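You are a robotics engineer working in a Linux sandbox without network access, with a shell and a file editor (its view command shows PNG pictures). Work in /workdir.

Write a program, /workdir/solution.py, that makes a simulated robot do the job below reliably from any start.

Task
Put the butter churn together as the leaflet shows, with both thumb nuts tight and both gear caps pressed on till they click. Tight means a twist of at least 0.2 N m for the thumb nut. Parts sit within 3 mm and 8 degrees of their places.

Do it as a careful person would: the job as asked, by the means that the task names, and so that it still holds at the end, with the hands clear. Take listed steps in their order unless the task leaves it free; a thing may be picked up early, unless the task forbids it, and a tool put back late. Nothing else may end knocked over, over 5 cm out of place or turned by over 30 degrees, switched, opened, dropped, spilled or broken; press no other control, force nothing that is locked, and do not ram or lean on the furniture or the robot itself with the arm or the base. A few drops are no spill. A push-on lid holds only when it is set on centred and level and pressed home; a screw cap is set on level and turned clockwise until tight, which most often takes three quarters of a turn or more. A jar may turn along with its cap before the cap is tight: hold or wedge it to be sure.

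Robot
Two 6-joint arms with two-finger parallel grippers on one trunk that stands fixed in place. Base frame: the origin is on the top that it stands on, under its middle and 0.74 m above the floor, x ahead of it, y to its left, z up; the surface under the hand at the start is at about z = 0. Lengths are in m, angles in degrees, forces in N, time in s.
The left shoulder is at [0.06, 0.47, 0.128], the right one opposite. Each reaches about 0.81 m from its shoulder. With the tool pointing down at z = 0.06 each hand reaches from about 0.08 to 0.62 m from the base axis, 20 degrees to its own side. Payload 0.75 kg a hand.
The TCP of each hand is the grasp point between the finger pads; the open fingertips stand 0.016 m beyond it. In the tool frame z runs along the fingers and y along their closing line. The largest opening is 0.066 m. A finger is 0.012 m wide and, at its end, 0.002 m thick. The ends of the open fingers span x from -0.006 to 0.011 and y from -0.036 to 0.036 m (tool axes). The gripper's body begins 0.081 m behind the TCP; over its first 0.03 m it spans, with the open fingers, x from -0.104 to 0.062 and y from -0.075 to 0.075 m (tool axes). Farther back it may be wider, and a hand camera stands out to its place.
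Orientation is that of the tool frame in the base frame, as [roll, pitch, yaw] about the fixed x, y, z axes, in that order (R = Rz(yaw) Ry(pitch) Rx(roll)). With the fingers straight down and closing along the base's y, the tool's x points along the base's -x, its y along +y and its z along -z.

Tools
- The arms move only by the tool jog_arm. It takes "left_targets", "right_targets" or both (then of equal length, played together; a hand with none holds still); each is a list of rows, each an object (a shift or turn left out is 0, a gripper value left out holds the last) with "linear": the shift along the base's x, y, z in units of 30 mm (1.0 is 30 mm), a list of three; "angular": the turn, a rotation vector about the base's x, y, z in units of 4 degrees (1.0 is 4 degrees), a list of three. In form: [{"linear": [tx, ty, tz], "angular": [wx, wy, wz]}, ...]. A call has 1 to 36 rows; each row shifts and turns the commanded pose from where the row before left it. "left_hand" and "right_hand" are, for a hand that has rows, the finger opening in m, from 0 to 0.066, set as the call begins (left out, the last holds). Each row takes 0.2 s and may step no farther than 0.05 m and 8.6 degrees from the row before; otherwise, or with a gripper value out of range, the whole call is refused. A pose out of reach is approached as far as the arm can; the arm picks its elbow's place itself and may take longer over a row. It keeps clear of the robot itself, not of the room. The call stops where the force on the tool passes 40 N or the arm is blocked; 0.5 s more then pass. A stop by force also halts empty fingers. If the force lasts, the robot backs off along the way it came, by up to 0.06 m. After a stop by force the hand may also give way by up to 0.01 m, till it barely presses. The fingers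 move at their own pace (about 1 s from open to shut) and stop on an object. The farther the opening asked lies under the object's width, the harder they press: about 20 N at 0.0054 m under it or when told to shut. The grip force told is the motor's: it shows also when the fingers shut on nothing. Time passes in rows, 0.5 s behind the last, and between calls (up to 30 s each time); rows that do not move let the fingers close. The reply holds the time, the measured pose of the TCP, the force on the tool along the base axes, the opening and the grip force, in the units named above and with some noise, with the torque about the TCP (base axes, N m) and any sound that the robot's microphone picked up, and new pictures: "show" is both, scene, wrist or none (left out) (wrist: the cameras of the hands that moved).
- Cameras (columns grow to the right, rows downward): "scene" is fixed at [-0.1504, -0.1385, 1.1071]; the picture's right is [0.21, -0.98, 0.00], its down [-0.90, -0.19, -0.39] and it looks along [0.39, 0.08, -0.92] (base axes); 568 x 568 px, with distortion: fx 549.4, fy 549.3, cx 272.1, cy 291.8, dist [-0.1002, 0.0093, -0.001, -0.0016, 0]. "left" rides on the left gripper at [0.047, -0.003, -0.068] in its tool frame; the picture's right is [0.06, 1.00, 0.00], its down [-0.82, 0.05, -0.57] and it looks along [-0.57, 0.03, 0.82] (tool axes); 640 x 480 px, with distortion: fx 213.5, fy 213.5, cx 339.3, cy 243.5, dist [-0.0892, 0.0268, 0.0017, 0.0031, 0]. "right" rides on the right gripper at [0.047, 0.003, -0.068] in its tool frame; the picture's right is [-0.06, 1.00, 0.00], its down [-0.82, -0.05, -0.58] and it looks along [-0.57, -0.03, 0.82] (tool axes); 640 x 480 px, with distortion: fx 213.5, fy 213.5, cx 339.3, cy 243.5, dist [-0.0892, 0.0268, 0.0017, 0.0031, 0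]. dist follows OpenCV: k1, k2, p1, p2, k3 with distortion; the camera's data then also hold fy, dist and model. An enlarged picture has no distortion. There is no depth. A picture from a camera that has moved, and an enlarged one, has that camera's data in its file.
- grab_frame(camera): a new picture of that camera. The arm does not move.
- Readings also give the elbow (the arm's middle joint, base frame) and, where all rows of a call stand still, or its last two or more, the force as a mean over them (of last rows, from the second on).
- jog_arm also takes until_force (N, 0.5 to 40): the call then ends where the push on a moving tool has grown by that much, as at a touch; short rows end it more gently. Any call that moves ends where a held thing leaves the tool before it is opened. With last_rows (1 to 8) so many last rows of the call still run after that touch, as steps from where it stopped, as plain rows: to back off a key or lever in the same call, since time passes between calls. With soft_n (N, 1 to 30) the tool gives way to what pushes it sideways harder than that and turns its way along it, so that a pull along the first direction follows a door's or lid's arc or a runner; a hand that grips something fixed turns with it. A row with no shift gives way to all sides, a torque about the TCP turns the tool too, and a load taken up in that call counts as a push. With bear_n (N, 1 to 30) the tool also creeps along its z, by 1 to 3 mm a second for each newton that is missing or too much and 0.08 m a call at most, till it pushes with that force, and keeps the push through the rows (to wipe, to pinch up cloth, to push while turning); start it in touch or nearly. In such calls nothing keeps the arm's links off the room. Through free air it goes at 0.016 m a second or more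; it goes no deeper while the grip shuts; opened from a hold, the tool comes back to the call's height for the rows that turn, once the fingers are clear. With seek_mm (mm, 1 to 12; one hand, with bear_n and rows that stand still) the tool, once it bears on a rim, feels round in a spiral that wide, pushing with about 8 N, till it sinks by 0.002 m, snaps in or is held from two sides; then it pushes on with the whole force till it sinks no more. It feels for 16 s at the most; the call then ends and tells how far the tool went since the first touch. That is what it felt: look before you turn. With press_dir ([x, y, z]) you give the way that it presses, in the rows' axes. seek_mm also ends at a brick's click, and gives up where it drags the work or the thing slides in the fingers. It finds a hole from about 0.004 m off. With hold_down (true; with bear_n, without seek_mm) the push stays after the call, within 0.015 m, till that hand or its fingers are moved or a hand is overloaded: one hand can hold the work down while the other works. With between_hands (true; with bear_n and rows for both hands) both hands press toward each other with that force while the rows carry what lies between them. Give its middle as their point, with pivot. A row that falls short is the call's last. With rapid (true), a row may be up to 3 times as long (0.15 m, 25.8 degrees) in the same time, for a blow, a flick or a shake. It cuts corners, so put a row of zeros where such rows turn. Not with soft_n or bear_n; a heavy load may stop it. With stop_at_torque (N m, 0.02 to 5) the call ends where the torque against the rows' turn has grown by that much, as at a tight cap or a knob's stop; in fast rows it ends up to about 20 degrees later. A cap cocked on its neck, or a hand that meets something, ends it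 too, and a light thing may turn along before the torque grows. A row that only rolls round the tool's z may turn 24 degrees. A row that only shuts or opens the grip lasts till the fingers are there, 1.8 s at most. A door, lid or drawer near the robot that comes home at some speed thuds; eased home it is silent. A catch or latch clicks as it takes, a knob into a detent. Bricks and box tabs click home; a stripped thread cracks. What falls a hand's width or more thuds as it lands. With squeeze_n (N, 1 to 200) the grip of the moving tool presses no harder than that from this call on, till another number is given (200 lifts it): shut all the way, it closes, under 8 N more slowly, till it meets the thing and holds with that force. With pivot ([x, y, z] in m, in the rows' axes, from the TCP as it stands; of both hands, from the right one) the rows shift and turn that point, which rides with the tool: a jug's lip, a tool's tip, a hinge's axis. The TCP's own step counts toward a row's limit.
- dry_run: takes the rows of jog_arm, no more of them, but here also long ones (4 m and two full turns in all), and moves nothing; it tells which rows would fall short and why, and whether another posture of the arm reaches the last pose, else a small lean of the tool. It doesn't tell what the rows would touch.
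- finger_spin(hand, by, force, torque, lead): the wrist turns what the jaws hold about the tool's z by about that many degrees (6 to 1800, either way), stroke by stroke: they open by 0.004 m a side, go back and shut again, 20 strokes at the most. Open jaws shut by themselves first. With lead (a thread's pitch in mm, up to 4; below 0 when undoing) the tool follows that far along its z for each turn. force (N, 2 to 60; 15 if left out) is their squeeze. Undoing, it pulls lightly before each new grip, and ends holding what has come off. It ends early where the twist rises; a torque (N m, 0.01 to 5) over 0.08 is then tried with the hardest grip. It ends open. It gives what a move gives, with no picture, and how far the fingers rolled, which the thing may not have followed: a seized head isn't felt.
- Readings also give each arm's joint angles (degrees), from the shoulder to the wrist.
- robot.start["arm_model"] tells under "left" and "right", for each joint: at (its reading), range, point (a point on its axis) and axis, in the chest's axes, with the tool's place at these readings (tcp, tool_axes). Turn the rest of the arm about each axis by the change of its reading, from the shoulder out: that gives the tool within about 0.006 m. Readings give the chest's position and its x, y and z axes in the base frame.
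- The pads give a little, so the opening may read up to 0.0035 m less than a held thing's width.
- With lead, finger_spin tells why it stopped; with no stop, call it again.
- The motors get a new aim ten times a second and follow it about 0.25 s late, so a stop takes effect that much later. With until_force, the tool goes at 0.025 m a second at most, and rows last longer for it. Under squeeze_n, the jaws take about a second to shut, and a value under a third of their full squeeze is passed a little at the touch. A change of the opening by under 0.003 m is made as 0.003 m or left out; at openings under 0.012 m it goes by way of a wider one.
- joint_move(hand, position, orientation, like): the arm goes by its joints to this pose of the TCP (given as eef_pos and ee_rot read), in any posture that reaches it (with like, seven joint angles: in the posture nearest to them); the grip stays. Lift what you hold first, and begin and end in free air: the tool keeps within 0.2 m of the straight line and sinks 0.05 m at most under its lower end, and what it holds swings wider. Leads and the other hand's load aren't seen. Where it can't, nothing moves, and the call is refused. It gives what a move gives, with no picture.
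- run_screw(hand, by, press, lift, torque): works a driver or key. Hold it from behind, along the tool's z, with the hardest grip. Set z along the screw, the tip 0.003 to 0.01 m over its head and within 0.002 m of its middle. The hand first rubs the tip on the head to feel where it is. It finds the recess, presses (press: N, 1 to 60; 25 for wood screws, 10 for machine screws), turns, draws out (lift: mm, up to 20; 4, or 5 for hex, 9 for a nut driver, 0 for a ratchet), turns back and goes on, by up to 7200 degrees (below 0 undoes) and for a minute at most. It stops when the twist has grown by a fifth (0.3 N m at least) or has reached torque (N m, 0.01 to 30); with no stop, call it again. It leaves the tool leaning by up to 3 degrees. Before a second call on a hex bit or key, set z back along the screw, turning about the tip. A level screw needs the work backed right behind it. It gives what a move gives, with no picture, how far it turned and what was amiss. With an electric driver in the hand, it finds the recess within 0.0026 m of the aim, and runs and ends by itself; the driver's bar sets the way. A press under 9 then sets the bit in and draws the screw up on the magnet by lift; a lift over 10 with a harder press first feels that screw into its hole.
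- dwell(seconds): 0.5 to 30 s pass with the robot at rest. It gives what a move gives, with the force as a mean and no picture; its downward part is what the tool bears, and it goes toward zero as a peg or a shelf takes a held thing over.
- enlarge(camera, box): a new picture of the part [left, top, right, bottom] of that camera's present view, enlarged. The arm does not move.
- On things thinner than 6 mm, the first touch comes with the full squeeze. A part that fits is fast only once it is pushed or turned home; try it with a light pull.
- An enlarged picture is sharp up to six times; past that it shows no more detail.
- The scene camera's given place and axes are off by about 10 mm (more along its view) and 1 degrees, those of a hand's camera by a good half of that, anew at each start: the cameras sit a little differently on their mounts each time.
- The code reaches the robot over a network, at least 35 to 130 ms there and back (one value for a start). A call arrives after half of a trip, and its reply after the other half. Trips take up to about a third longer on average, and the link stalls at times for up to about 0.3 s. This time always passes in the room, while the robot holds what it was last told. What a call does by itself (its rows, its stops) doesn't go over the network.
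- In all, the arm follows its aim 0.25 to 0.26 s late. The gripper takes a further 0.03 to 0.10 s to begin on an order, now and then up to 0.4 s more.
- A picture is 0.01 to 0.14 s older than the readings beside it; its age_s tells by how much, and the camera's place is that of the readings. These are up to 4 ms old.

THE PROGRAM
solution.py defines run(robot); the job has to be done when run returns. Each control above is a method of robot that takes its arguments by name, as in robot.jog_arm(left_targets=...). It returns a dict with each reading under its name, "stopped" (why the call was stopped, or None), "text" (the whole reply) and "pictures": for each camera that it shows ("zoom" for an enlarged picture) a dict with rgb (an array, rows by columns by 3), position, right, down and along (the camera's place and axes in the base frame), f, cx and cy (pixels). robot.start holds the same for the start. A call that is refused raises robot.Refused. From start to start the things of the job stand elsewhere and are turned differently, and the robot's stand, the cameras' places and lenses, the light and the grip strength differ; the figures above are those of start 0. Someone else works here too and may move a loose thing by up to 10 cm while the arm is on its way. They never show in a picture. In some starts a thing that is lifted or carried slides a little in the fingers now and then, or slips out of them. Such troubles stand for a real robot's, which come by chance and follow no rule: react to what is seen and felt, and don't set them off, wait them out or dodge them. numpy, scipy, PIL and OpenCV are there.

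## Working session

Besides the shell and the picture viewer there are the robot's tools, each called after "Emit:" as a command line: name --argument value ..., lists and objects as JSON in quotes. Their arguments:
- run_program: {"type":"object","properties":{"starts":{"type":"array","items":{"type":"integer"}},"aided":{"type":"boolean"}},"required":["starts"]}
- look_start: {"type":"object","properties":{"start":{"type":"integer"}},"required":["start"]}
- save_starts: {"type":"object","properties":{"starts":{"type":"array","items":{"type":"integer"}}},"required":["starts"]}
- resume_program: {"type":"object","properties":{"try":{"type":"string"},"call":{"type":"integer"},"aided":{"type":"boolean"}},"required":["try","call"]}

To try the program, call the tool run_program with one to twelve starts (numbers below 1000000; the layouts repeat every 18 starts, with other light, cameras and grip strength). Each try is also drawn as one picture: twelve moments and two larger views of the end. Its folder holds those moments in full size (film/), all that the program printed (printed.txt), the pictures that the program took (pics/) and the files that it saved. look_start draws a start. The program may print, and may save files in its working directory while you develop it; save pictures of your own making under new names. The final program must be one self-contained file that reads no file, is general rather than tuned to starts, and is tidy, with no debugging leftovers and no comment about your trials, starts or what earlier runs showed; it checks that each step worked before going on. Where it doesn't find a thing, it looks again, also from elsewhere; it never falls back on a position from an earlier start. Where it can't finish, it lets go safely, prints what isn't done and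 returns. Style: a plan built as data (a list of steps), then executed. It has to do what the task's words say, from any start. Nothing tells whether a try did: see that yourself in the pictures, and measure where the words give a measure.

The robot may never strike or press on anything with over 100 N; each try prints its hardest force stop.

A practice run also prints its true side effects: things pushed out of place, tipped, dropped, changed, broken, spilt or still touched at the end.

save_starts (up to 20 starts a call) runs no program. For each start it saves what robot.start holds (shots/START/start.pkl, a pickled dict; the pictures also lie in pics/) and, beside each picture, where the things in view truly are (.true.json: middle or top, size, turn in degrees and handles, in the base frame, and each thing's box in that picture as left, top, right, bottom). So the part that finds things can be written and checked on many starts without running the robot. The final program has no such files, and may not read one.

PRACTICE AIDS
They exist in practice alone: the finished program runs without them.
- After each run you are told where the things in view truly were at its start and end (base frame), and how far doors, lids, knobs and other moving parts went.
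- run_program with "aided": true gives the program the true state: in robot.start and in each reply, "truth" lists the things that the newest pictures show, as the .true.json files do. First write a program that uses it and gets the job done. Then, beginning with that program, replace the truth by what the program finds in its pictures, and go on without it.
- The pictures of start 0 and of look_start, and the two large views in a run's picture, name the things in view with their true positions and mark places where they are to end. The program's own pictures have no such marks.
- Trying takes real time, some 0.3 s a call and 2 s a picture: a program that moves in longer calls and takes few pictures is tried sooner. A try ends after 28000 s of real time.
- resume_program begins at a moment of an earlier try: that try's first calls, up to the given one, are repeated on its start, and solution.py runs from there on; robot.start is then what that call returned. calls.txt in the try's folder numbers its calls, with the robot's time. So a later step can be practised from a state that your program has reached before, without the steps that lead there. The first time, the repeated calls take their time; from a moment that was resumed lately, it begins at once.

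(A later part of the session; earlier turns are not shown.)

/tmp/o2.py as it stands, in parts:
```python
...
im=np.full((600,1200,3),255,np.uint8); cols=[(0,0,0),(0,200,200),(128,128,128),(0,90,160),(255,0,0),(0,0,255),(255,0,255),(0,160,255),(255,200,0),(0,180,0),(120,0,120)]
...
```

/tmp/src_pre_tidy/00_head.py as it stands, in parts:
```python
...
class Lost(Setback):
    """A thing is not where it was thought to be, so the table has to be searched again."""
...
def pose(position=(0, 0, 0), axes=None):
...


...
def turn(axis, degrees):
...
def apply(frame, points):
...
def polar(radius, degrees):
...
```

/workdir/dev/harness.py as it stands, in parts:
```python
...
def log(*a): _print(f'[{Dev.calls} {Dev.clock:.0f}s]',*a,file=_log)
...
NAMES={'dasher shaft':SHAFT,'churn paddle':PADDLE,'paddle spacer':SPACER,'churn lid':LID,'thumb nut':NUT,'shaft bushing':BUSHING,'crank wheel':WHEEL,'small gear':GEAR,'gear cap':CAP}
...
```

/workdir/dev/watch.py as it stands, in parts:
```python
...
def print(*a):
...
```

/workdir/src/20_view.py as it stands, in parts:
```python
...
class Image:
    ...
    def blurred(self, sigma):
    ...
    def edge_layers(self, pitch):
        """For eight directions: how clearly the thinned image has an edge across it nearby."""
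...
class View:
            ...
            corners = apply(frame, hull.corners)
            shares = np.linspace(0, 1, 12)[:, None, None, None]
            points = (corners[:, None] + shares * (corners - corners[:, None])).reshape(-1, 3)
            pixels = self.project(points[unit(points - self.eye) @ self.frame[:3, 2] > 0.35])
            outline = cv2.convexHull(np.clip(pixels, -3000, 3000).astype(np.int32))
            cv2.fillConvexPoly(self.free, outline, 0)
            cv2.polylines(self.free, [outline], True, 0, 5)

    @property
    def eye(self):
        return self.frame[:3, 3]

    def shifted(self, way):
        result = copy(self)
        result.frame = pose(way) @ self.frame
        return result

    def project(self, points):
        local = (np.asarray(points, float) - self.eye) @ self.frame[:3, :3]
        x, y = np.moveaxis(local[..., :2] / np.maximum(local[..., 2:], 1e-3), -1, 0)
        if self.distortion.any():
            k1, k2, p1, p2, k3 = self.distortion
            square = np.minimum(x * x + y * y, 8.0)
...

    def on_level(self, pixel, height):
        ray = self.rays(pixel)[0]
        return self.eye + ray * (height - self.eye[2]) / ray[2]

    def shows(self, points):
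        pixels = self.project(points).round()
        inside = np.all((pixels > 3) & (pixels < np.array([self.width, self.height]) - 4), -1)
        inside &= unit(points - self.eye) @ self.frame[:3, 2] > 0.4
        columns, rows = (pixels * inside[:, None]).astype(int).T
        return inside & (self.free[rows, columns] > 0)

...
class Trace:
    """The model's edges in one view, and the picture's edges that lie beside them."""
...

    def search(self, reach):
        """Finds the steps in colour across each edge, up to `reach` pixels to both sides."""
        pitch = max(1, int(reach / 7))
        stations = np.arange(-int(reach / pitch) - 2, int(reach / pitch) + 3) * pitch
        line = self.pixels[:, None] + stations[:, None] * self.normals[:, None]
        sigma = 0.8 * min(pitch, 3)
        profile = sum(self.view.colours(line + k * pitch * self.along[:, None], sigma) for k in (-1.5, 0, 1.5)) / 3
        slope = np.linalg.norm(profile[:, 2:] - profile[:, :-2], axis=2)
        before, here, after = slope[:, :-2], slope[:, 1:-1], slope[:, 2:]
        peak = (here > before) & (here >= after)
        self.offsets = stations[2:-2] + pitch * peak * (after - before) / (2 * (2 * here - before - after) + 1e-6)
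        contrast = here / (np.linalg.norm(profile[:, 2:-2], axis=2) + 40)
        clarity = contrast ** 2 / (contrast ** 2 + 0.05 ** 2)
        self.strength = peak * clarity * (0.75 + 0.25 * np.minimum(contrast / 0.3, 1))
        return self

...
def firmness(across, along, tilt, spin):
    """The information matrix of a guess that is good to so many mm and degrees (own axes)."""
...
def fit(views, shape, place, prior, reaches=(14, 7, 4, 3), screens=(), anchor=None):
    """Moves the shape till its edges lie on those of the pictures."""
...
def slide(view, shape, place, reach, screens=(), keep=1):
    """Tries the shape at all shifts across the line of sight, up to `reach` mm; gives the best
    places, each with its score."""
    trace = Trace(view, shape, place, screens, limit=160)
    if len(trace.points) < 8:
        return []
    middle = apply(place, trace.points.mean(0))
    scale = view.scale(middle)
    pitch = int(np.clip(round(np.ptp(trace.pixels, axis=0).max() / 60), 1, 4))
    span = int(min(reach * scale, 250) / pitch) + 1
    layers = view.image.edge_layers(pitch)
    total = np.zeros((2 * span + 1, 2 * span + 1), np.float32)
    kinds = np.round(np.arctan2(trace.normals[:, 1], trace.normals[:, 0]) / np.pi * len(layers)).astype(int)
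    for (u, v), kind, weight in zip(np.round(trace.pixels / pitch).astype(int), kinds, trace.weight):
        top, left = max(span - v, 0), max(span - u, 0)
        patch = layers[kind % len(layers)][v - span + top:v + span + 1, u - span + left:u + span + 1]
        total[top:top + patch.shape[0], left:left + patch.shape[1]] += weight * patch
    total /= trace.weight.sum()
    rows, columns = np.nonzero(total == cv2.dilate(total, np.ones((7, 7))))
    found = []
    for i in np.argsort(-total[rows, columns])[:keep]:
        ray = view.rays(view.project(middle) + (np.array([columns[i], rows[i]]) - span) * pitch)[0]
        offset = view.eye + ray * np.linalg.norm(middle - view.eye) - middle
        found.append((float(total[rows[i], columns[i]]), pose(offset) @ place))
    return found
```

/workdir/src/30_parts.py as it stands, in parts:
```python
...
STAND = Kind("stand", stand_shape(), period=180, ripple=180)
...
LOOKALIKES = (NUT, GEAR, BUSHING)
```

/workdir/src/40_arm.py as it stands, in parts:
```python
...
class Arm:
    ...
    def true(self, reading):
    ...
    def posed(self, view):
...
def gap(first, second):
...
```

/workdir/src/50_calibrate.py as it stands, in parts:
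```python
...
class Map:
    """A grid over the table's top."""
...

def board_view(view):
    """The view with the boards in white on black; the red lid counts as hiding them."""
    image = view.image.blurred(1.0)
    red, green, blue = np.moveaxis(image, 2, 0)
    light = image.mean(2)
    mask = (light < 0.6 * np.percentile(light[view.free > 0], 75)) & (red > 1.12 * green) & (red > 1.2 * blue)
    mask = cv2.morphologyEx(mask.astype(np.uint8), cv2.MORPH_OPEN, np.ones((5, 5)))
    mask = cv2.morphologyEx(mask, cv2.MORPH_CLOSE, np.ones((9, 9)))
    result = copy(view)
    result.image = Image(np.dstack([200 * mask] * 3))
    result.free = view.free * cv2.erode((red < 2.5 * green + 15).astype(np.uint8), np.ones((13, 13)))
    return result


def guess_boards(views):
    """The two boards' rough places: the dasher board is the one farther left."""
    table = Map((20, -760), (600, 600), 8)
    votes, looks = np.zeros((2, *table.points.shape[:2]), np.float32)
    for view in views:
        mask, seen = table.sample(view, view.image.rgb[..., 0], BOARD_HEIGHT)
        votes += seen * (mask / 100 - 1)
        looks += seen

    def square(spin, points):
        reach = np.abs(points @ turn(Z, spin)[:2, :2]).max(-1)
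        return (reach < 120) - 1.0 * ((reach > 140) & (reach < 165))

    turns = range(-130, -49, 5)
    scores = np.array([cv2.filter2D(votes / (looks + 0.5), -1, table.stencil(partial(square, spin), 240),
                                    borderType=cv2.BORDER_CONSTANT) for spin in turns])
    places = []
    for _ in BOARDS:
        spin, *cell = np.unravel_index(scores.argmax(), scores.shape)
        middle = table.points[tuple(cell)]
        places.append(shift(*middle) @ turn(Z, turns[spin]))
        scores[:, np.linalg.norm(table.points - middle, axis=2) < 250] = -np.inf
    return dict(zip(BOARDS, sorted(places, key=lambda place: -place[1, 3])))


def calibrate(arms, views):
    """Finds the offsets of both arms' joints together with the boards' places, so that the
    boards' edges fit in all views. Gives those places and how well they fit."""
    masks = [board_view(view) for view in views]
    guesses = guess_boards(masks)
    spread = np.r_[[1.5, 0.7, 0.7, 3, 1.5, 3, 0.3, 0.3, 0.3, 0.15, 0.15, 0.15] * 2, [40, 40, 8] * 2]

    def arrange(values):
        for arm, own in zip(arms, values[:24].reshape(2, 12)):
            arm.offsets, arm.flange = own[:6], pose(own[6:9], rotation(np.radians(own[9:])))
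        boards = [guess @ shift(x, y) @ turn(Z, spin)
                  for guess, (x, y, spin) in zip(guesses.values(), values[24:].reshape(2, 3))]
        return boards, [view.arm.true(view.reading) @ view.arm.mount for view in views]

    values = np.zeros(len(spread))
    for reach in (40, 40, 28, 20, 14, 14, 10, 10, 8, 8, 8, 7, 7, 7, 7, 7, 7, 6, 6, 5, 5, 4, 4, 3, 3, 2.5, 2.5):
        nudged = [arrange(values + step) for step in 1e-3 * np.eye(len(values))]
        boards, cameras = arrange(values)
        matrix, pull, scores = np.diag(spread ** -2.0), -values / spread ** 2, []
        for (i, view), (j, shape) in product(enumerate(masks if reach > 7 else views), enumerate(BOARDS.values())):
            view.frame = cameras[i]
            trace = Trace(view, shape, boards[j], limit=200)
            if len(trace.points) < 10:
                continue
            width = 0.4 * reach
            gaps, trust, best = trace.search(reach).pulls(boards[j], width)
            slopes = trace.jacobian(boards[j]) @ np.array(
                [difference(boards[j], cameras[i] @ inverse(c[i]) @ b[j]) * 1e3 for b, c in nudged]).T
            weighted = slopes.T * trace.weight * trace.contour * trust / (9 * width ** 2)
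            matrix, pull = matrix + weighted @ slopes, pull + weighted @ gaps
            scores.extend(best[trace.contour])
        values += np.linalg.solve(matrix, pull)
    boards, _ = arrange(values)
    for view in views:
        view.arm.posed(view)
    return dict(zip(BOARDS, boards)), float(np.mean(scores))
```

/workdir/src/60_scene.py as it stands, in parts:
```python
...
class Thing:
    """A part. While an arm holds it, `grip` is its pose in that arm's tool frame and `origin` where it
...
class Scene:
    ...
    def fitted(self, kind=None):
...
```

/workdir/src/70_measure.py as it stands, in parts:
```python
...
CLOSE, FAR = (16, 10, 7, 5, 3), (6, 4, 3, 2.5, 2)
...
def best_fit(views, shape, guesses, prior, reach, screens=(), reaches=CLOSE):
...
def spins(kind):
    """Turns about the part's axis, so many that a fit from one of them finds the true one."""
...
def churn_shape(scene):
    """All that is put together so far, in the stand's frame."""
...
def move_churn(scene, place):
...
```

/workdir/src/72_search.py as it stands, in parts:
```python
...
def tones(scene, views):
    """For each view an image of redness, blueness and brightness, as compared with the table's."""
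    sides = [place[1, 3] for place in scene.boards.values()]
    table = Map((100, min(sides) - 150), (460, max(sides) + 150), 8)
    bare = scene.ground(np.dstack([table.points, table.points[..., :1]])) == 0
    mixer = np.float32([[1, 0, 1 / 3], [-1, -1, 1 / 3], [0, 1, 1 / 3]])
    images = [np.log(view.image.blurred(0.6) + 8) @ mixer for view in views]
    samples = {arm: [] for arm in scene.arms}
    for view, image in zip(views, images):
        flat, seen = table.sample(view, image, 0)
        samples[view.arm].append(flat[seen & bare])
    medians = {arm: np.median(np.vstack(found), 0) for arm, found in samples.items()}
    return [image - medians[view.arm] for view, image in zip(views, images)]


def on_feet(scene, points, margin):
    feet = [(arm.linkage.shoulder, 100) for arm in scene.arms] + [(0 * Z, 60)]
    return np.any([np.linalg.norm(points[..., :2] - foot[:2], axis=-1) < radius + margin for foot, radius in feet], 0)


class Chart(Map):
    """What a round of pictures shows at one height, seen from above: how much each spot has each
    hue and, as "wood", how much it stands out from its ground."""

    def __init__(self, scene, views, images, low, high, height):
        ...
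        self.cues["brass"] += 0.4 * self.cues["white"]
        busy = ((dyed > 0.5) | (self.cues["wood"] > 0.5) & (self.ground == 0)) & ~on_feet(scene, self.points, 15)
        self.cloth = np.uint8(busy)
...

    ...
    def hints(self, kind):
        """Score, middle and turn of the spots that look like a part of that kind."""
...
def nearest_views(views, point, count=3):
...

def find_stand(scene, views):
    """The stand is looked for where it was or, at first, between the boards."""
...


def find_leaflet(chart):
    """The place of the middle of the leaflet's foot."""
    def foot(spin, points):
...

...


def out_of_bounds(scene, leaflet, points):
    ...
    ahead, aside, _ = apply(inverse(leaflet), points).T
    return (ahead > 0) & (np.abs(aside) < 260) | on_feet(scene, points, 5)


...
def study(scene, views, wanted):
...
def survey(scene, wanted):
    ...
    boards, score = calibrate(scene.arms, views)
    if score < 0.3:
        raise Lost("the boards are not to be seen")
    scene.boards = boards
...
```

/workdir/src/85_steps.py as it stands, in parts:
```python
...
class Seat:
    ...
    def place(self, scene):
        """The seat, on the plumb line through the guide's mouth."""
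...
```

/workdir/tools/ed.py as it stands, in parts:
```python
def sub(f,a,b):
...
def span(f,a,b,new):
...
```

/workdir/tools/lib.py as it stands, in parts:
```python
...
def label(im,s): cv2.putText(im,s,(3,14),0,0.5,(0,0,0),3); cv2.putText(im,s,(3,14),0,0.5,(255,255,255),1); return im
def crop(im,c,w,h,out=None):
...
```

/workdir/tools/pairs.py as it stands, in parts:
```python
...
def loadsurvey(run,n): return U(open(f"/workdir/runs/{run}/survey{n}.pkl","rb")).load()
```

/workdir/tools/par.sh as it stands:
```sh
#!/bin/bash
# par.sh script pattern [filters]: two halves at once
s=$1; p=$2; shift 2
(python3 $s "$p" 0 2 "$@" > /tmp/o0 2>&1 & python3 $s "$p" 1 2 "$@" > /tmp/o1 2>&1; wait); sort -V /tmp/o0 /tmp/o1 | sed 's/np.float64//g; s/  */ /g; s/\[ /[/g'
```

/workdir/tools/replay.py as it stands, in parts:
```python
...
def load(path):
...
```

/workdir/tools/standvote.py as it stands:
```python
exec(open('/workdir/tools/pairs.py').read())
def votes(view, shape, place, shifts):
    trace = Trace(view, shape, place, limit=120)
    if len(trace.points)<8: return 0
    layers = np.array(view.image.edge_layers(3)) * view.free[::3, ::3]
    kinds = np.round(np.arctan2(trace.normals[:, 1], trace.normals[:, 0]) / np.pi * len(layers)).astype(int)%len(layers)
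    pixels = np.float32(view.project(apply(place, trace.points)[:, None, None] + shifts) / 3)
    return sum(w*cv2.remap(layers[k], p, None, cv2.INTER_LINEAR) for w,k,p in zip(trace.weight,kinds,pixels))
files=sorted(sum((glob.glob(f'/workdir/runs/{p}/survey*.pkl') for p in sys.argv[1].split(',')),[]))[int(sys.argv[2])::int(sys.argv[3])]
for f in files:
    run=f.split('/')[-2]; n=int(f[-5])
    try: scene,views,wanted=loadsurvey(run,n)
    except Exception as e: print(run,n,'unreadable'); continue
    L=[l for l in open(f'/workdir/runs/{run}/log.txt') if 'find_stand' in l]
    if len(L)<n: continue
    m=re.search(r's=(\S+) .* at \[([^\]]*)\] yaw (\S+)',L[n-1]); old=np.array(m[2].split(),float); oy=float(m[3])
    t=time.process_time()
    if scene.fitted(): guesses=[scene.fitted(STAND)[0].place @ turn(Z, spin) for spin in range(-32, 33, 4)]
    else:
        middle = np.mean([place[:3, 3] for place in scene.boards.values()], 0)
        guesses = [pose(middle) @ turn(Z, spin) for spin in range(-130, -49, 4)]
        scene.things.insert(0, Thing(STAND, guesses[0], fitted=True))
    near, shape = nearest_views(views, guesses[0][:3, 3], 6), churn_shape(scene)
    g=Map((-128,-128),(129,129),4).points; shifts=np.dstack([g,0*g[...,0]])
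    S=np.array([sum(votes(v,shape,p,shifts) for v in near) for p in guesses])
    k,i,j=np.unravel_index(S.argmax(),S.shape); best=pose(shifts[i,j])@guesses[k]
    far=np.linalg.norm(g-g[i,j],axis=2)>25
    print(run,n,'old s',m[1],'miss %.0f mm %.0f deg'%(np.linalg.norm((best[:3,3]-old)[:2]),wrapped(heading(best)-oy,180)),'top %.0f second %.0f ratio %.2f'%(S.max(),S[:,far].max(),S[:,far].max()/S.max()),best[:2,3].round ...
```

```bash
cd /workdir && cp -r src /tmp/src_before && python3 - <<'E'
exec(open('/workdir/tools/ed.py').read())
f='src/50_calibrate.py'
span(f,'def board_view(view):','def guess_boards','''def tone(view):
    """The view's redness, blueness and brightness."""
    return np.log(view.image.blurred(0.6) + 8) @ np.float32([[1, 0, 1 / 3], [-1, -1, 1 / 3], [0, 1, 1 / 3]])


def table_tone(views):
    """The tone of the table, which fills most of the brighter half of a view."""
    shown = (tone(view)[view.free > 0] for view in views)
    return np.median([np.median(tones[tones[:, 2] > np.median(tones[:, 2])], 0) for tones in shown], 0)


def board_view(view, table):
    """The view with the boards, which are darker and redder than the table, in white on black. The
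    red lid counts as hiding them."""
    redness, _, light = np.moveaxis(cv2.blur(tone(view), (3, 3)) - table, 2, 0)
    mask = np.uint8((light < -0.33) & (redness > -0.07 - 0.12 * light))
    mask = cv2.morphologyEx(cv2.morphologyEx(mask, cv2.MORPH_OPEN, np.ones((5, 5))), cv2.MORPH_CLOSE, np.ones((9, 9)))
    result = copy(view)
    result.image = Image(np.dstack([200 * mask] * 3))
    result.free = view.free * cv2.erode(np.uint8(redness < 0.7), np.ones((13, 13)))
    return result


''')
sub(f,'''    masks = [board_view(view) for view in views]
''','''    tables = {arm: table_tone([view for view in views if view.arm is arm]) for arm in arms}
    masks = [board_view(view, tables[view.arm]) for view in views]
''')
E
cat tools/ed.py; sed -n 48,80p src/50_calibrate.py; cat tools/plans.py | head -20; ls runs | grep -E '^0(2[0-9]|3)' | sed 's/_start.*//' | sort | uniq -c
```

```text
def sub(f,a,b):
    s=open(f).read(); assert s.count(a)>=1,(f,a); open(f,'w').write(s.replace(a,b,1))
def span(f,a,b,new):
    s=open(f).read(); i=s.index(a); j=s.index(b,i) if b else len(s); open(f,'w').write(s[:i]+new+s[j:])
    return np.log(view.image.blurred(0.6) + 8) @ np.float32([[1, 0, 1 / 3], [-1, -1, 1 / 3], [0, 1, 1 / 3]])


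def table_tone(views):
    """The tone of the table, which fills most of the brighter half of a view."""
    shown = (tone(view)[view.free > 0] for view in views)
    return np.median([np.median(tones[tones[:, 2] > np.median(tones[:, 2])], 0) for tones in shown], 0)


def board_view(view, table):
    """The view with the boards, which are darker and redder than the table, in white on black. The
    red lid counts as hiding them."""
    redness, _, light = np.moveaxis(cv2.blur(tone(view), (3, 3)) - table, 2, 0)
    mask = np.uint8((light < -0.33) & (redness > -0.07 - 0.12 * light))
    mask = cv2.morphologyEx(cv2.morphologyEx(mask, cv2.MORPH_OPEN, np.ones((5, 5))), cv2.MORPH_CLOSE, np.ones((9, 9)))
    result = copy(view)
    result.image = Image(np.dstack([200 * mask] * 3))
    result.free = view.free * cv2.erode(np.uint8(redness < 0.7), np.ones((13, 13)))
    return result


def guess_boards(views):
    """The two boards' rough places: the dasher board is the one farther left."""
    table = Map((20, -760), (600, 600), 8)
    votes, looks = np.zeros((2, *table.points.shape[:2]), np.float32)
    for view in views:
        mask, seen = table.sample(view, view.image.rgb[..., 0], BOARD_HEIGHT)
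        votes += seen * (mask / 100 - 1)
        looks += seen

    def square(spin, points):
        reach = np.abs(points @ turn(Z, spin)[:2, :2]).max(-1)
        return (reach < 120) - 1.0 * ((reach > 140) & (reach < 165))
# offline: what the planner does in each layout (truth places, nominal arms)
exec(open('/workdir/tools/lib.py').read())
import time
exec(open('/workdir/dev/harness.py').read()); exec(open('/workdir/dev/watch.py').read()); print=_print
class R:
    def dry_run(s,**k): return {'text':''}
def layout(s):
    r=R(); r.start=pickle.load(open(f'/workdir/shots/{s}/start.pkl','rb')); T=json.load(open(f'/workdir/shots/{s}/pics/000_scene.true.json')); T=T if isinstance(T,list) else T['things']
    scene=Scene(r); scene.boards={t['name']:true_place(t) for t in T if t['name'] in BOARDS}
    for t in T:
        if t['name']=='churn stand': scene.things.insert(0,Thing(STAND,true_place(t),fitted=True))
        elif t['name'] in NAMES: scene.things.append(Thing(NAMES[t['name']],true_place(t)))
        if t['name']=='churn leaflet': scene.clutter=placed(true_place(t)@turn(Z,90)@shift(-96),LEAFLET_BALLS)
    for t in scene.things:
        if t.kind not in (STAND,SHAFT): t.place[2,3]=scene.ground(t.place[None,:3,3])[0]
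    return scene
def play(scene,seat,th):
    for _ in range(4):
        way=Planner(scene,th).plan(seat)
        if way.arm is None: break
      6 020
      2 021
      3 022
      1 023
     12 024
     10 025
      8 026
      1 027
      1 028
     10 029
     10 030
     12 031
```

```bash
cd /workdir && python3 - <<'E'
exec(open('/workdir/tools/ed.py').read())
f='src/50_calibrate.py'
sub(f,"-values / spread ** 2, []\n","-values / spread ** 2, [[0], [0]]\n")
sub(f,"scores.extend(best[trace.contour])","scores[j].extend(best[trace.contour])")
sub(f,"float(np.mean(scores))","min(map(np.mean, scores))")
sub(f,"Gives those places and how well they fit.","Gives those places and how well the worse one fits.")
f='src/72_search.py'
sub(f,"""    mixer = np.float32([[1, 0, 1 / 3], [-1, -1, 1 / 3], [0, 1, 1 / 3]])
    images = [np.log(view.image.blurred(0.6) + 8) @ mixer for view in views]
""","""    images = [tone(view) for view in views]
""")
E
cat > tools/caltest.py <<'E'
exec(open('/workdir/tools/pairs.py').read())
files=sorted(sum((glob.glob(f'/workdir/runs/{p}/survey*.pkl') for p in sys.argv[1].split(',')),[]))[int(sys.argv[2])::int(sys.argv[3])]
for f in files:
    run=f.split('/')[-2]; n=int(f[-5])
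    try: scene,views,wanted=loadsurvey(run,n)
    except Exception as e: print(run,n,'unreadable'); continue
    old=dict(scene.boards); off=[a.offsets.copy() for a in scene.arms]
    if n==1:
        for a in scene.arms: a.offsets=np.zeros(6); a.flange=np.eye(4)
        for v in views: v.arm.posed(v)
    t=time.process_time()
    tables = {arm: table_tone([view for view in views if view.arm is arm]) for arm in scene.arms}
    g=guess_boards([board_view(v,tables[v.arm]) for v in views])
    b,s=calibrate(scene.arms,views)
    print(run,n,'s %.2f'%s,'guess miss',[round(gap(g[k],b[k])) for k in b],'vs old',[round(gap(old[k],b[k]),1) for k in b],'offs %.2f'%max(np.abs(o-a.offsets).max() for o,a in zip(off,scene.arms)),'%.0fs'%(time.process_time()-t))
E
cat tools/lib.py; time tools/par.sh tools/caltest.py '031*,030*'
```

```text
import glob, pickle, sys, json, os
sys.path.insert(0,'/workdir/tools')
from plot import *
for f in sorted(glob.glob('/workdir/src/*.py')): exec(compile(open(f).read(),f,'exec'))
np.set_printoptions(precision=2,suppress=True,linewidth=200)
def draw(view,items,screens=(),im=None,k=1):
    if im is None: im=cv2.resize(view.image.rgb[...,::-1].copy(),None,fx=k,fy=k,interpolation=cv2.INTER_CUBIC)
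    for j,(shape,place) in enumerate(items):
        t=Trace(view,shape,place,screens,limit=3000)
        for p,w,c in zip(t.pixels,t.weight,t.contour):
            cv2.circle(im,tuple(((p+0.5)*k*16-8).astype(int).tolist()),14,[(0,255,0),(255,0,255),(255,255,0)][j%3] if c else (0,255,255),-1,cv2.LINE_AA,4)
    return im
def label(im,s): cv2.putText(im,s,(3,14),0,0.5,(0,0,0),3); cv2.putText(im,s,(3,14),0,0.5,(255,255,255),1); return im
def crop(im,c,w,h,out=None):
    u,v=int(c[0]-w/2),int(c[1]-h/2); M=np.float32([[1,0,-u],[0,1,-v]]); im=cv2.warpAffine(im,M,(int(w),int(h)))
    return im if out is None else cv2.resize(im,out,interpolation=cv2.INTER_AREA if out[0]<w else cv2.INTER_CUBIC)
030_start18 1 s 0.90 guess miss [14, 11] vs old [(0.0), (0.0)] offs 0.00 5s
030_start19 1 s 0.77 guess miss [8, 19] vs old [(0.0), (0.0)] offs 0.00 5s
030_start20 1 s 0.87 guess miss [14, 9] vs old [(0.0), (0.0)] offs 0.00 5s
030_start20 2 s 0.87 guess miss [6, 3] vs old [(0.0), (0.0)] offs 0.00 5s
030_start20 3 s 0.83 guess miss [4, 3] vs old [(0.0), (0.0)] offs 0.00 5s
030_start21 1 s 0.71 guess miss [13, 26] vs old [(0.0), (0.0)] offs 0.00 4s
030_start22 1 s 0.83 guess miss [22, 32] vs old [(0.0), (0.0)] offs 0.00 4s
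030_start23 1 s 0.65 guess miss [3, 4] vs old [(0.0), (0.0)] offs 0.00 4s
030_start23 2 s 0.68 guess miss [4, 7] vs old [(0.0), (0.0)] offs 0.00 5s
030_start23 3 s 0.74 guess miss [3, 5] vs old [(0.0), (0.0)] offs 0.00 5s
030_start23 4 s 0.77 guess miss [4, 5] vs old [(0.0), (0.0)] offs 0.00 4s
030_start23 5 s 0.80 guess miss [4, 6] vs old [(0.0), (0.0)] offs 0.00 4s
030_start24 1 s 0.84 guess miss [2, 13] vs old [(0.0), (0.0)] offs 0.00 5s
030_start25 1 s 0.70 guess miss [16, 23] vs old [(0.0), (0.0)] offs 0.00 5s
030_start25 2 s 0.74 guess miss [2, 11] vs old [(0.0), (0.0)] offs 0.00 5s
030_start26 1 s 0.69 guess miss [13, 44] vs old [(0.0), (0.0)] offs 0.00 5s
030_start26 2 s 0.83 guess miss [6, 5] vs old [(0.0), (0.0)] offs 0.00 4s
030_start27 1 s 0.89 guess miss [25, 6] vs old [(0.0), (0.0)] offs 0.00 4s
031_start28 1 s 0.73 guess miss [10, 32] vs old [(0.0), (0.0)] offs 0.00 5s
031_start29 1 s 0.87 guess miss [33, 36] vs old [(0.0), (0.0)] offs 0.00 5s
031_start30 1 s 0.89 guess miss [18, 11] vs old [(0.0), (0.0)] offs 0.00 5s
031_start31 1 s 0.69 guess miss [26, 30] vs old [(0.0), (0.0)] offs 0.00 5s
031_start32 1 s 0.85 guess miss [14, 14] vs old [(0.0), (0.0)] offs 0.00 5s
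031_start33 1 s 0.75 guess miss [6, 18] vs old [(0.0), (0.0)] offs 0.00 5s
031_start34 1 s 0.72 guess miss [7, 15] vs old [(0.0), (0.0)] offs 0.00 5s
031_start35 1 s 0.90 guess miss [15, 10] vs old [(0.0), (0.0)] offs 0.00 5s
031_start36 1 s 0.90 guess miss [15, 11] vs old [(1.7), (369.4)] offs 0.60 4s
031_start37 1 s 0.84 guess miss [17, 25] vs old [(0.0), (0.0)] offs 0.00 4s
031_start38 1 s 0.86 guess miss [20, 9] vs old [(0.0), (0.0)] offs 0.00 4s
031_start39 1 s 0.72 guess miss [13, 26] vs old [(0.0), (0.0)] offs 0.00 4s
[0 0s] calib 0.65 [array([0.4, -0.1, -2.2, -0.8, 2.5, 0.6]), array([0.4, 0.7, 1.2, -0.7, -2.2, 1.5])] 4s
[0 0s] calib 0.68 [array([0.1, 0. , -2.4, -0.8, 2.6, 0.5]), array([0.5, 0.5, 1.6, -0.5, -2.3, 1.6])] 5s
[0 0s] calib 0.69 [array([-0.6, 0.4, -0.2, 2.2, 0.5, 1.7]), array([-2. , -0.4, 0. , 7.2, 0.3, 0.4])] 4s
[0 0s] calib 0.69 [array([-1.2, 0.5, -0.5, 3.9, 0.7, -3.1]), array([-0.8, -0.4, -0. , 2.8, 0.2, -2.4])] 4s
[0 0s] calib 0.70 [array([1.4, -0.3, 0. , -2.6, -0.5, -1.2]), array([1.2, -0. , -0.1, -2.3, -1.8, 0.4])] 5s
[0 0s] calib 0.71 [array([0.1, -0.2, -0.1, -1.3, 0.2, 0.5]), array([0.1, 0.1, -0.2, -1.4, 1.8, 2.9])] 4s
[0 0s] calib 0.72 [array([0.1, -0.2, -0.1, -1.3, 0.2, 0.5]), array([0.1, 0.1, -0.3, -1.4, 1.9, 2.8])] 4s
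[0 0s] calib 0.72 [array([0.6, -0.2, -0.1, -1.7, -0.7, 0.1]), array([0.4, 0.3, -0.4, -0.6, -1.1, 2. ])] 4s
[0 0s] calib 0.73 [array([0.6, -0. , -0.1, 0. , 0.1, 0.8]), array([1.2, -0.2, 0. , -2.4, -2.8, 4.9])] 4s
[0 0s] calib 0.74 [array([0.6, -0. , -2.1, -0.9, 2.4, 0.9]), array([0.2, 0.1, 0. , -0.5, -0.6, -0.4])] 4s
[0 0s] calib 0.74 [array([1.5, -0.2, -0.1, -2.7, -0.2, -1.1]), array([1.2, -0.1, 0.1, -2.3, -1.9, 0.4])] 4s
[0 0s] calib 0.75 [array([-0. , -0.2, 0.1, 0.6, 1.6, -0.1]), array([1.5, -0.1, 0.3, -3.8, 0.2, 0.6])] 4s
[0 0s] calib 0.77 [array([0.3, -0.1, -2.2, -0.8, 2.5, 0.6]), array([0.3, 0.2, -0.1, -0.5, -0.6, -0.5])] 4s
[0 0s] calib 0.77 [array([-0.9, -0.3, 0.2, 1.8, -1.3, -1.2]), array([0.1, -0.3, -2.3, -2. , 3.3, -3. ])] 5s
[0 0s] calib 0.80 [array([0.3, -0. , -2.2, -0.8, 2.6, 0.7]), array([0.4, 0.1, 0. , -0.5, -0.7, -0.4])] 4s
[0 0s] calib 0.83 [array([0.6, 0. , 0. , 0.1, 2.3, 5. ]), array([1.1, 0.1, -0.3, -1. , -1.4, -0.1])] 4s
[0 0s] calib 0.83 [array([0.4, 0. , -0.4, -0.4, -2.2, 1.7]), array([0.4, -0.1, -0.1, -1. , -3.6, 1.5])] 4s
[0 0s] calib 0.83 [array([-0.5, 0.6, -0.4, 2.2, 0.5, 1.6]), array([-2. , -0.2, -0.2, 7.2, 0.4, 0.3])] 4s
[0 0s] calib 0.84 [array([-0.3, 0.2, -0.2, 1. , 1.2, 3. ]), array([0.1, 0.3, -0.4, -0.2, 1.3, 0.8])] 5s
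[0 0s] calib 0.84 [array([-1. , -0.2, 0.2, 1.8, -1.2, -1.3]), array([0.4, 0.2, -0.4, -2.2, 1.4, -0.1])] 4s
[0 0s] calib 0.85 [array([-1. , 0.2, -0.5, 2.9, -0.2, 0.5]), array([-0.1, -0.2, 0. , 0.8, -1. , 1.9])] 5s
[0 0s] calib 0.86 [array([0.5, 0.1, -0. , 0.1, 2.3, 4.9]), array([1.1, 0. , -0.2, -1. , -1.4, -0.3])] 4s
[0 0s] calib 0.87 [array([0.7, 0.1, -0.1, 0.1, 2.3, 5.1]), array([1.1, 0.1, -0.2, -1. , -1.4, -0.2])] 5s
[0 0s] calib 0.87 [array([0.8, 0.2, -0.2, 0.1, 2.4, 5.1]), array([1.2, 0.1, -0.2, -1. , -1.5, -0.2])] 5s
[0 0s] calib 0.87 [array([0.8, -0.4, -0. , -3.4, -1.2, 1.1]), array([0.8, 0.6, -0.7, -3.6, 0.8, 2.9])] 4s
[0 0s] calib 0.89 [array([0.7, -0.1, -0.3, -3.2, -0.8, 0.4]), array([0. , 0.4, -0.4, -0.6, 0.6, -1.5])] 4s
[0 0s] calib 0.89 [array([1.1, -0.1, -0.2, -2.7, -0.6, 0.2]), array([0.9, 0.6, -0.9, -2.3, -0.9, -3.3])] 4s
[0 0s] calib 0.90 [array([0.3, -0.4, 0.1, -1.2, -1.2, -1.7]), array([0. , 0.2, -0.3, -0.3, -0.4, 2.4])] 5s
[0 0s] calib 0.90 [array([0.3, -0.4, -0. , -1.2, -1.2, -1.6]), array([-0.1, 0.2, -0.4, -0.3, -0.4, 2.4])] 4s
[0 0s] calib 0.90 [array([0.5, -0.3, 0.1, -1.3, -0.7, 5. ]), array([-0. , -0. , -0.3, 0.4, 0.3, -4.5])] 4s
real	1m9.961s
user	2m17.131s
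sys	0m0.753s
```

```bash
cd /workdir && python3 - <<'E'
exec(open('/workdir/tools/ed.py').read())
f='src/50_calibrate.py'
sub(f,'''def guess_boards(views):
''','''def on_feet(arms, points, margin):
    feet = [(arm.linkage.shoulder, 100) for arm in arms] + [(0 * Z, 60)]
    return np.any([np.linalg.norm(points[..., :2] - foot[:2], axis=-1) < radius + margin for foot, radius in feet], 0)


def guess_boards(arms, views):
''')
sub(f,'''        looks += seen

''','''        looks += seen
    votes[on_feet(arms, table.points, 0)] = 0

''')
sub(f,"guess_boards(masks)","guess_boards(arms, masks)")
f='src/72_search.py'
span(f,'def on_feet','class Chart','')
sub(f,"on_feet(scene, self.points, 15)","on_feet(scene.arms, self.points, 15)")
sub(f,"on_feet(scene, points, 5)","on_feet(scene.arms, points, 5)")
sub(f,"    if score < 0.3:\n        raise Lost(\"the boards","    if score < 0.4:\n        raise Lost(\"the boards")
span(f,'def find_stand','def find_leaflet','''def votes(view, shape, place, shifts):
    """How well the shape's edges lie on the picture's, for each shift in a grid of them."""
    trace = Trace(view, shape, place, limit=120)
    if len(trace.points) < 8:
        return np.zeros(shifts.shape[:2])
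    layers = np.array(view.image.edge_layers(3)) * view.free[::3, ::3]
    pixels = np.float32(view.project(apply(place, trace.points)[:, None, None] + shifts) / 3)
    return sum(weight * cv2.remap(layers[direction], grid, None, cv2.INTER_LINEAR)
               for weight, direction, grid in zip(trace.weight, trace.directions, pixels))


def find_stand(scene, views):
    """The stand is looked for round its last place or, at first, between the boards."""
    middle = pose(np.mean([place[:3, 3] for place in scene.boards.values()], 0)) @ turn(Z, -90)
    if not scene.fitted():
        scene.things.insert(0, Thing(STAND, middle, fitted=True))
    last, shape = scene.fitted(STAND)[0].place, churn_shape(scene)
    near, guesses = nearest_views(views, last[:3, 3], 6), [last @ turn(Z, spin) for spin in range(-40, 41, 4)]
    shifts = np.pad(Map((-128, -128), (129, 129), 4).points, ((0, 0), (0, 0), (0, 1)))
    scores = np.array([sum(votes(view, shape, guess, shifts) for view in near) for guess in guesses])
    best = np.unravel_index(np.argsort(-scores, None)[:8], scores.shape)
    starts = [pose(shifts[i, j]) @ guesses[spin] for spin, i, j in zip(*best)]
    found = best_fit(near[:5], shape, starts, firmness(15, 1, 0.1, 5), 0, reaches=(10, 6, 4, 3, 2))
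    if found.score < 0.25:
        raise Lost("the stand is not to be seen")
    move_churn(scene, found.place)


''')
f='src/20_view.py'
span(f,'    def on_level','    def shows','')
sub(f,'''    def search(self, reach):
''','''    @property
    def directions(self):
        """For each sample, which of an image's eight edge layers it belongs to."""
        return np.round(np.arctan2(self.normals[:, 1], self.normals[:, 0]) / np.pi * 8).astype(int) % 8

    def search(self, reach):
''')
sub(f,'''    kinds = np.round(np.arctan2(trace.normals[:, 1], trace.normals[:, 0]) / np.pi * len(layers)).astype(int)
    for (u, v), kind, weight in zip(np.round(trace.pixels / pitch).astype(int), kinds, trace.weight):
''','''    for (u, v), direction, weight in zip(np.round(trace.pixels / pitch).astype(int), trace.directions, trace.weight):
''')
sub(f,"layers[kind % len(layers)]","layers[direction]")
E
grep -n 'on_level\|on_feet' -r src dev/harness.py dev/watch.py tools/*.py | cut -c1-140; cat dev/watch.py | cut -c1-260; cat tools/surv.py
```

```text
src/50_calibrate.py:69:def on_feet(arms, points, margin):
src/50_calibrate.py:82:    votes[on_feet(arms, table.points, 0)] = 0
src/72_search.py:71:        busy = ((dyed > 0.5) | (self.cues["wood"] > 0.5) & (self.ground == 0)) & ~on_feet(scene.arms, self.points, 15)
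src/72_search.py:155:    return (ahead > 0) & (np.abs(aside) < 260) | on_feet(scene.arms, points, 5)
def _wrap(name,after,before=None):
    f=globals()[name]
    def g(*a,**k):
        if before: before(*a,**k)
        t=time.process_time(); r=f(*a,**k); after(r,time.process_time()-t,*a,**k); return r
    globals()[name]=g
def _nm(shape): return next((k.name for k in KINDS.values() if k.shape is shape),'churn')
Dev.fits=[]
def _bf(r,t,views,shape,guesses,prior,reach,screens=(),reaches=None):
    who=sys._getframe(2).f_code.co_name
    if who!='find_pose': Dev.fits.append((r,views,shape,screens,guesses[0]))
    if who in ('measure_churn','measure_fitted','pinch_nut','find_stand'):
        who=who.replace('measure_','')
        log(f'  fit {who} {_nm(shape)} s={r.score:.2f} n={r.count:.0f} d=',(difference(guesses[0],r.place)*DEG).round(1),'at',r.place[:3,3].round(1),f'yaw {heading(r.place):.0f} tilt {angle_between(r.place[:3,2],Z):.1f}')
        for v in views[:3]: snap(f'{who} {_nm(shape)}',v,[(shape,r.place)],screens)
_wrap('best_fit',_bf)
_wrap('find_pose',lambda r,t,views,kind,guesses,reach,screens: Dev.fits.append((r,views,kind.shape,screens,guesses[0])))
_wrap('square_up',lambda r,t,scene,arm: log('  SQUARE load yaw %.1f'%wrapped(heading(arm.tool@arm.load.grip)-heading(scene.things[0].place),90),'F',arm.force),lambda scene,arm: log('  square? shaft %.1f load %.1f'%tuple(wrapped(heading(p)-heading(scene.things[
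def truth_of(kind,point):
    c=[t for t in Dev.truth or [] if NAMES.get(t['name']) is kind]
    if not c: return ''
    t=min(c,key=lambda t:np.linalg.norm(1e3*np.array(t['centre'])-point)); return f"TRUE {(1e3*np.array(t['centre'])).round()} foot {1e3*t['foot_top_z'][0]:.0f} yaw {t['yaw']:.0f} tilt {t['tilt']}"
def _guard(name,report):
    f=globals()[name]
    def g(*a,**k):
        Dev.fits=[]; t=time.process_time()
        try: return f(*a,**k)
        finally:
            if Dev.fits: report(time.process_time()-t,*a,**k)
    globals()[name]=g
def _best(kind,tag,t,more=''):
    own=[f for f in Dev.fits if f[2] is kind.shape]; r,views,shape,screens,_=max(own,key=lambda f:merit(f[0])); mid=apply(r.place,kind.middle)
    rest=' '.join(f'{_nm(f[2])[-4:]}:{f[0].score:.2f}' for f in Dev.fits)
    log(f'  {tag} {kind.name} s={r.score:.2f} n={r.count:.0f} d=',(difference(own[0][4],r.place)*DEG).round(1),'mid',mid.round(1),f'yaw {heading(r.place):.0f} tilt {angle_between(r.place[:3,2],Z):.0f}',more,truth_of(kind,mid),f'[{rest}] {t:.1f}s')
    for v in views: snap(f'{tag} {kind.name}',v,[(shape,r.place)],screens)
_guard('measure_loose',lambda t,scene,arm,thing,base:_best(thing.kind,'loose',t))
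_guard('measure_load',lambda t,arm:arm.load and _best(arm.load.kind,'load',t,f'open {arm.opening:.1f} grip {Dev.last[arm.name+"_grip_force"]}'))
def state(arm,goal): return 'off',(arm.tool[:3,3]-goal[:3,3]).round(1),'F',arm.force,'rot',(np.degrees(rotation_vector(arm.tool[:3,:3]@goal[:3,:3].T))).round(1),'open %.1f'%arm.opening
def way_text(w,thing):
    if w.arm is None: return 'none'
    t=thing.place@inverse(w.grip); e=w.end@inverse(w.grip)
    return f'{"" if w.direct else "FERRY "}{w.arm.name} cost {w.cost:.1f} jaws {w.jaws:.0f} pick az {heading(t@turn(Y,180)):.0f} slant {slant(t):.0f} slack {w.arm.slack(t):.0f} | end az {heading(e@turn(Y,180)):.0f} slant {slant(e):.0f} slack {w.arm.slack(e):.0
def _meth(cls,name,after):
    f=getattr(cls,name)
    def g(s,*a,**k):
        n=Dev.calls; t=time.process_time(); r=f(s,*a,**k); Dev.dt=time.process_time()-t; after(s,r,Dev.calls-n,*a,**k); return r
    setattr(cls,name,g)
_meth(Planner,'plan',lambda s,r,n,seat: log('  WAY',s.kind.name,s.thing.middle.round(),way_text(r,s.thing),'%.1fs'%Dev.dt))
_meth(Descent,'approach',lambda s,r,n,h,w: log(f'  approach {h:.1f} in {n}:',*state(s.arm,s.goal)))
_meth(Descent,'sink',lambda s,r,n,h,*a,**k: log(f'  sink {h:.1f} {r} in {n}:',*state(s.arm,s.goal),'behind %.1f'%s.behind))
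_meth(Descent,'wiggle',lambda s,r,n,p,d: log(f'  WIGGLE {d}:',*state(s.arm,s.goal),'behind %.1f'%s.behind))
_meth(Descent,'step',lambda s,r,n,d,*a: getattr(Dev,'verbose',0) and log(f'     {d:.1f}',*state(s.arm,s.goal),'behind %.1f'%s.behind))
_meth(Arm,'settle',lambda s,r,n,goal,w: log(f'  settle in {n}:',*state(s,goal)))
_meth(Arm,'roll',lambda s,r,n,deg,*a,**k: deg>0 and log(f'  stroke {deg:.0f} asked {k.get("stop_at_torque")} stopped {r} spin {s.spin:.0f} F',s.force,'T',Dev.last[s.name+'_wrist_torque'],'open %.1f'%s.opening,Dev.last[s.name+"_grip_force"],truth_of(NUT,s.tool[
_meth(Arm,'hold',lambda s,r,n,rows,**k: 'bear_n' in k and log('  bear',k['bear_n'],s.tool[:3,3].round(1),'F',s.force))
_wrap('inspect',lambda r,t,scene,arm,seat,thing: log(f'  INSPECT {thing.kind.name} height {r[0]:.1f} miss',(r[1][:3,3]-seat.place(scene)[:3,3]).round(1),truth_of(thing.kind,thing.middle),truth_of(STAND,thing.middle)))
_wrap('locate_camera',lambda r,t,arm: log('  fingers',arm.name,round(arm.mount_score,2)))
_wrap('calibrate',lambda r,t,arms,views: log('  calib %.2f'%r[1],[a.offsets.round(1) for a in arms],'%.0fs'%t))
def _st(r,t,scene,views,wanted):
    log('  things',' | '.join(f'{th.kind.name[-5:]} {th.middle.round()}' for th in scene.things),'%.0fs'%t)
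    if START>=0:
        q=r[0][0].cues; c=r[0][0]; im=np.dstack([q['blue']+q['white'],q['green']+q['white']+q['brass']*.7,q['red']+q['white']+q['brass']])+q['wood'][...,None]*.5; im=np.clip(im*255,0,255).astype(np.uint8)
        for th in scene.things: cv2.circle(im,tuple(int(x) for x in ((th.middle[:2]-c.low)/c.pitch)[::-1]),int(th.kind.radius/2)+4,(0,255,255),1)
        cv2.imwrite(f'chart{scene.surveys}.png',im[::-1,::-1])
def _st0(scene,views,wanted):
    if START>=0: Packer(open(f'survey{scene.surveys}.pkl','wb')).dump((scene,[(copy_view(v)) for v in views],wanted))
def copy_view(v): return v
_wrap('study',_st,_st0)
def _action(i,step):
    f=step.action
    def g(scene,seat):
        log(f'STEP {i} {step.words}'); f(scene,seat)
        if START>=0: checkpoint(scene,str(i))
    step.action=g
for _i,_s in enumerate(PLAN): _action(_i,_s)
def print(*a):
    log('##',*a)
    if a[0].startswith('not done'): Dev.nd=getattr(Dev,'nd',0)+1
    if not a[0].startswith('done') and getattr(Dev,'nd',0)<2: _print(f'{Dev.clock:.0f}s',*a)
NAMES['churn stand']=STAND
exec(open('/workdir/tools/lib.py').read())
import time
class Rb: pass
def load_survey(s):
    path=f'/tmp/surv{s}.pkl'
    D=pickle.load(open(f'/workdir/runs/009_start{s}/survey.pkl','rb')); r=Rb(); r.start=D['start']; scene=Scene(r); views=[]
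    for a in scene.arms:
        fp=[d for d in D['out'] if d['hand']==a.name and d['tag']=='finger'][0]['pic']
        def pic(around=None,radius=0,p=None,a=a):
            v=View(p or fp); v.arm,v.reading=a,v.frame@inverse(a.told_mount); a.posed(v); return v
        a.picture=pic; a.opening=66; locate_camera(a)
        for d in D['out']:
            if d['hand']==a.name and d['tag']=='raw': v=pic(p=d['pic']); v.cover(fingers(66),v.tool); views.append(v)
    if os.path.exists(path):
        scene.boards,cal=pickle.load(open(path,'rb'))
        for a,(o,f) in zip(scene.arms,cal): a.offsets,a.flange=o,f
        for v in views: v.arm.posed(v)
    else:
        scene.boards,score=calibrate(scene.arms,views); pickle.dump((scene.boards,[(a.offsets,a.flange) for a in scene.arms]),open(path,'wb'))
    T=json.load(open(f'/workdir/shots/{s}/pics/000_scene.true.json')); T=T if isinstance(T,list) else T['things']
    return scene,views,T
SURVEYS=(0,1,2,3,4,7,10,12,14)
```

```bash
cd /workdir && ls shots | tr '\n' ' '; cat > tools/studytest.py <<'E'
exec(open('/workdir/tools/pairs.py').read())
log=lambda *a,**k:None
files=sorted(sum((glob.glob(f'/workdir/runs/{p}/survey1.pkl') for p in sys.argv[1].split(',')),[]))[int(sys.argv[2])::int(sys.argv[3])]
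for f in files:
    run=f.split('/')[-2]; s=int(run.split('start')[1])%18
    try: scene,views,wanted=loadsurvey(run,1)
    except Exception as e: print(run,'unreadable'); continue
    t=time.process_time()
    scene.boards,sc=calibrate(scene.arms,views)
    try: study(scene,views,wanted)
    except Setback as e: print(run,e); continue
    T=json.load(open(f'/workdir/shots/{s}/pics/000_scene.true.json')); T=T if isinstance(T,list) else T['things']
    out=[]
    for q in T:
        k=NAMES.get(q['name'])
        if k: out.append((min([np.linalg.norm(th.middle[:2]-1e3*np.array(q['centre'][:2])) for th in scene.things if th.kind is k],default=999),k.name))
    out.sort(reverse=True)
    print(run,'calib %.2f'%sc,'n',len(scene.things),len(out),'worst',' '.join('%s %.0f'%(n,d) for d,n in out[:3]),'%.0fs'%(time.process_time()-t))
E
sed -i 's/^log=lambda.*/_l=log\nlog=lambda *a,**k:None/' tools/studytest.py; time tools/par.sh tools/studytest.py '031*,030*'
```

```text
0 1 10 11 12 13 14 15 16 17 2 3 4 5 6 7 8 9 030_start18 calib 0.90 n 13 13 worst gear cap 4 gear cap 4 bushing 4 27s
030_start19 calib 0.77 n 13 13 worst small gear 5 lid 4 paddle 4 28s
030_start20 calib 0.87 n 13 13 worst shaft 7 gear cap 6 small gear 6 24s
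030_start21 calib 0.71 n 13 13 worst thumb nut 7 lid 6 small gear 5 23s
030_start22 calib 0.83 n 13 13 worst small gear 13 thumb nut 13 stand 12 24s
030_start23 calib 0.65 n 13 13 worst crank wheel 5 paddle 5 gear cap 4 28s
030_start24 calib 0.84 n 13 13 worst gear cap 7 shaft 6 gear cap 6 24s
030_start25 calib 0.70 n 13 13 worst small gear 9 thumb nut 8 lid 8 24s
030_start26 calib 0.69 n 13 13 worst small gear 7 lid 7 crank wheel 7 25s
030_start27 calib 0.89 n 13 13 worst gear cap 5 bushing 4 shaft 4 23s
031_start28 calib 0.73 n 13 13 worst bushing 319 thumb nut 285 lid 10 23s
031_start29 calib 0.87 n 13 13 worst gear cap 6 thumb nut 5 gear cap 5 22s
031_start30 calib 0.89 n 13 13 worst thumb nut 6 lid 6 thumb nut 5 26s
031_start31 calib 0.69 n 13 13 worst bushing 4 gear cap 3 shaft 3 25s
031_start32 calib 0.85 n 13 13 worst small gear 5 crank wheel 3 bushing 3 24s
031_start33 calib 0.75 n 13 13 worst shaft 6 paddle 6 bushing 5 28s
031_start34 calib 0.72 n 13 13 worst thumb nut 4 crank wheel 4 paddle 4 26s
031_start35 calib 0.90 n 13 13 worst paddle 7 small gear 1 bushing 1 29s
031_start36 calib 0.90 n 13 13 worst gear cap 5 bushing 4 paddle 4 26s
031_start37 calib 0.84 n 13 13 worst lid 5 thumb nut 5 thumb nut 4 24s
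031_start38 calib 0.86 n 13 13 worst shaft 7 gear cap 6 small gear 6 25s
031_start39 calib 0.72 n 13 13 worst thumb nut 7 lid 6 small gear 5 24s
real	4m39.602s
user	9m5.842s
sys	0m6.192s
```

```bash
cd /workdir && cat > /tmp/t28.py <<'E'
exec(open('/workdir/tools/pairs.py').read())
log=lambda *a,**k:None
scene,views,wanted=loadsurvey('031_start28',1)
scene.boards,sc=calibrate(scene.arms,views)
find_stand(scene,views); images=tones(scene,views)
c=Chart(scene, views, images, (10, -830), (640, 830), 15)
T=json.load(open('/workdir/shots/10/pics/000_scene.true.json')); T=T if isinstance(T,list) else T['things']
ims=[]
for q in T:
    k=NAMES.get(q['name'])
    if k in LOOKALIKES:
        p=1e3*np.array(q['centre']); print('TRUE',k.name,p.round())
        for kk in LOOKALIKES:
            h=min(c.hints(kk),key=lambda h:np.linalg.norm(h[1]-p))
            g=[pose(h[1])@a@pose(-kk.middle) for a in spins(kk)]
            f=best_fit(nearest_views(views,h[1]),kk.shape,g,firmness(5,3,3,6),8,reaches=FAR)
            print('   ',kk.name,'hint %.2f'%h[0],h[1].round(),'fit %.2f'%f.score,'n %.0f'%f.count)
        for v in nearest_views(views,p):
            u=v.project(p); im=images[views.index(v)]
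            ring=v.project(p+np.c_[polar(9,np.arange(12)*30),np.full(12,7)]).round().astype(int)
            print('      ',v.arm.name,np.median(im[ring[:,1],ring[:,0]],0).round(2))
            ims.append(label(crop(v.image.rgb[...,::-1].copy(),u,60,60,(240,240)),k.name+' '+v.arm.name))
cv2.imwrite('/tmp/a.png',np.vstack([np.hstack(ims[i:i+6]) for i in (0,6)]))
E
python3 /tmp/t28.py
```

```text
TRUE bushing [204.  57.   8.]
    thumb nut hint 0.25 [208.  58.   7.] fit 0.64 n 295
    small gear hint 0.18 [208.  58.   6.] fit 0.26 n 410
    bushing hint 0.73 [208.  58.   8.] fit 0.55 n 357
       left [-0.09  0.19  0.07]
       right [-0.14  0.24  0.38]
       left [-0.13  0.23  0.29]
TRUE small gear [  92. -224.    6.]
    thumb nut hint 0.22 [ 102. -230.    7.] fit 0.40 n 276
    small gear hint 0.19 [ 102. -230.    6.] fit 0.55 n 385
    bushing hint 0.44 [ 100. -228.    8.] fit 0.35 n 328
       right [ 0.02 -0.03 -0.19]
       right [-0.05 -0.14  0.1 ]
       left [ 0.08 -0.5  -0.33]
TRUE thumb nut [ 439. -226.   19.]
    thumb nut hint 0.57 [ 452. -224.   19.] fit 0.73 n 294
    small gear hint 0.47 [ 452. -224.   18.] fit 0.29 n 414
    bushing hint 0.19 [ 542. -198.    8.] fit 0.16 n 302
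       right [ 0.17 -0.53 -0.87]
       right [ 0.16 -0.62 -0.91]
       right [ 0.17 -0.59 -0.87]
TRUE thumb nut [ 164. -259.    7.]
    thumb nut hint 0.24 [ 172. -262.    7.] fit 0.59 n 311
    small gear hint 0.17 [ 172. -260.    6.] fit 0.27 n 439
    bushing hint 0.65 [ 172. -262.    8.] fit 0.60 n 343
       right [-0.05  0.08  0.16]
       right [-0.06  0.09  0.19]
       left [ 0.08 -0.51 -0.33]
```

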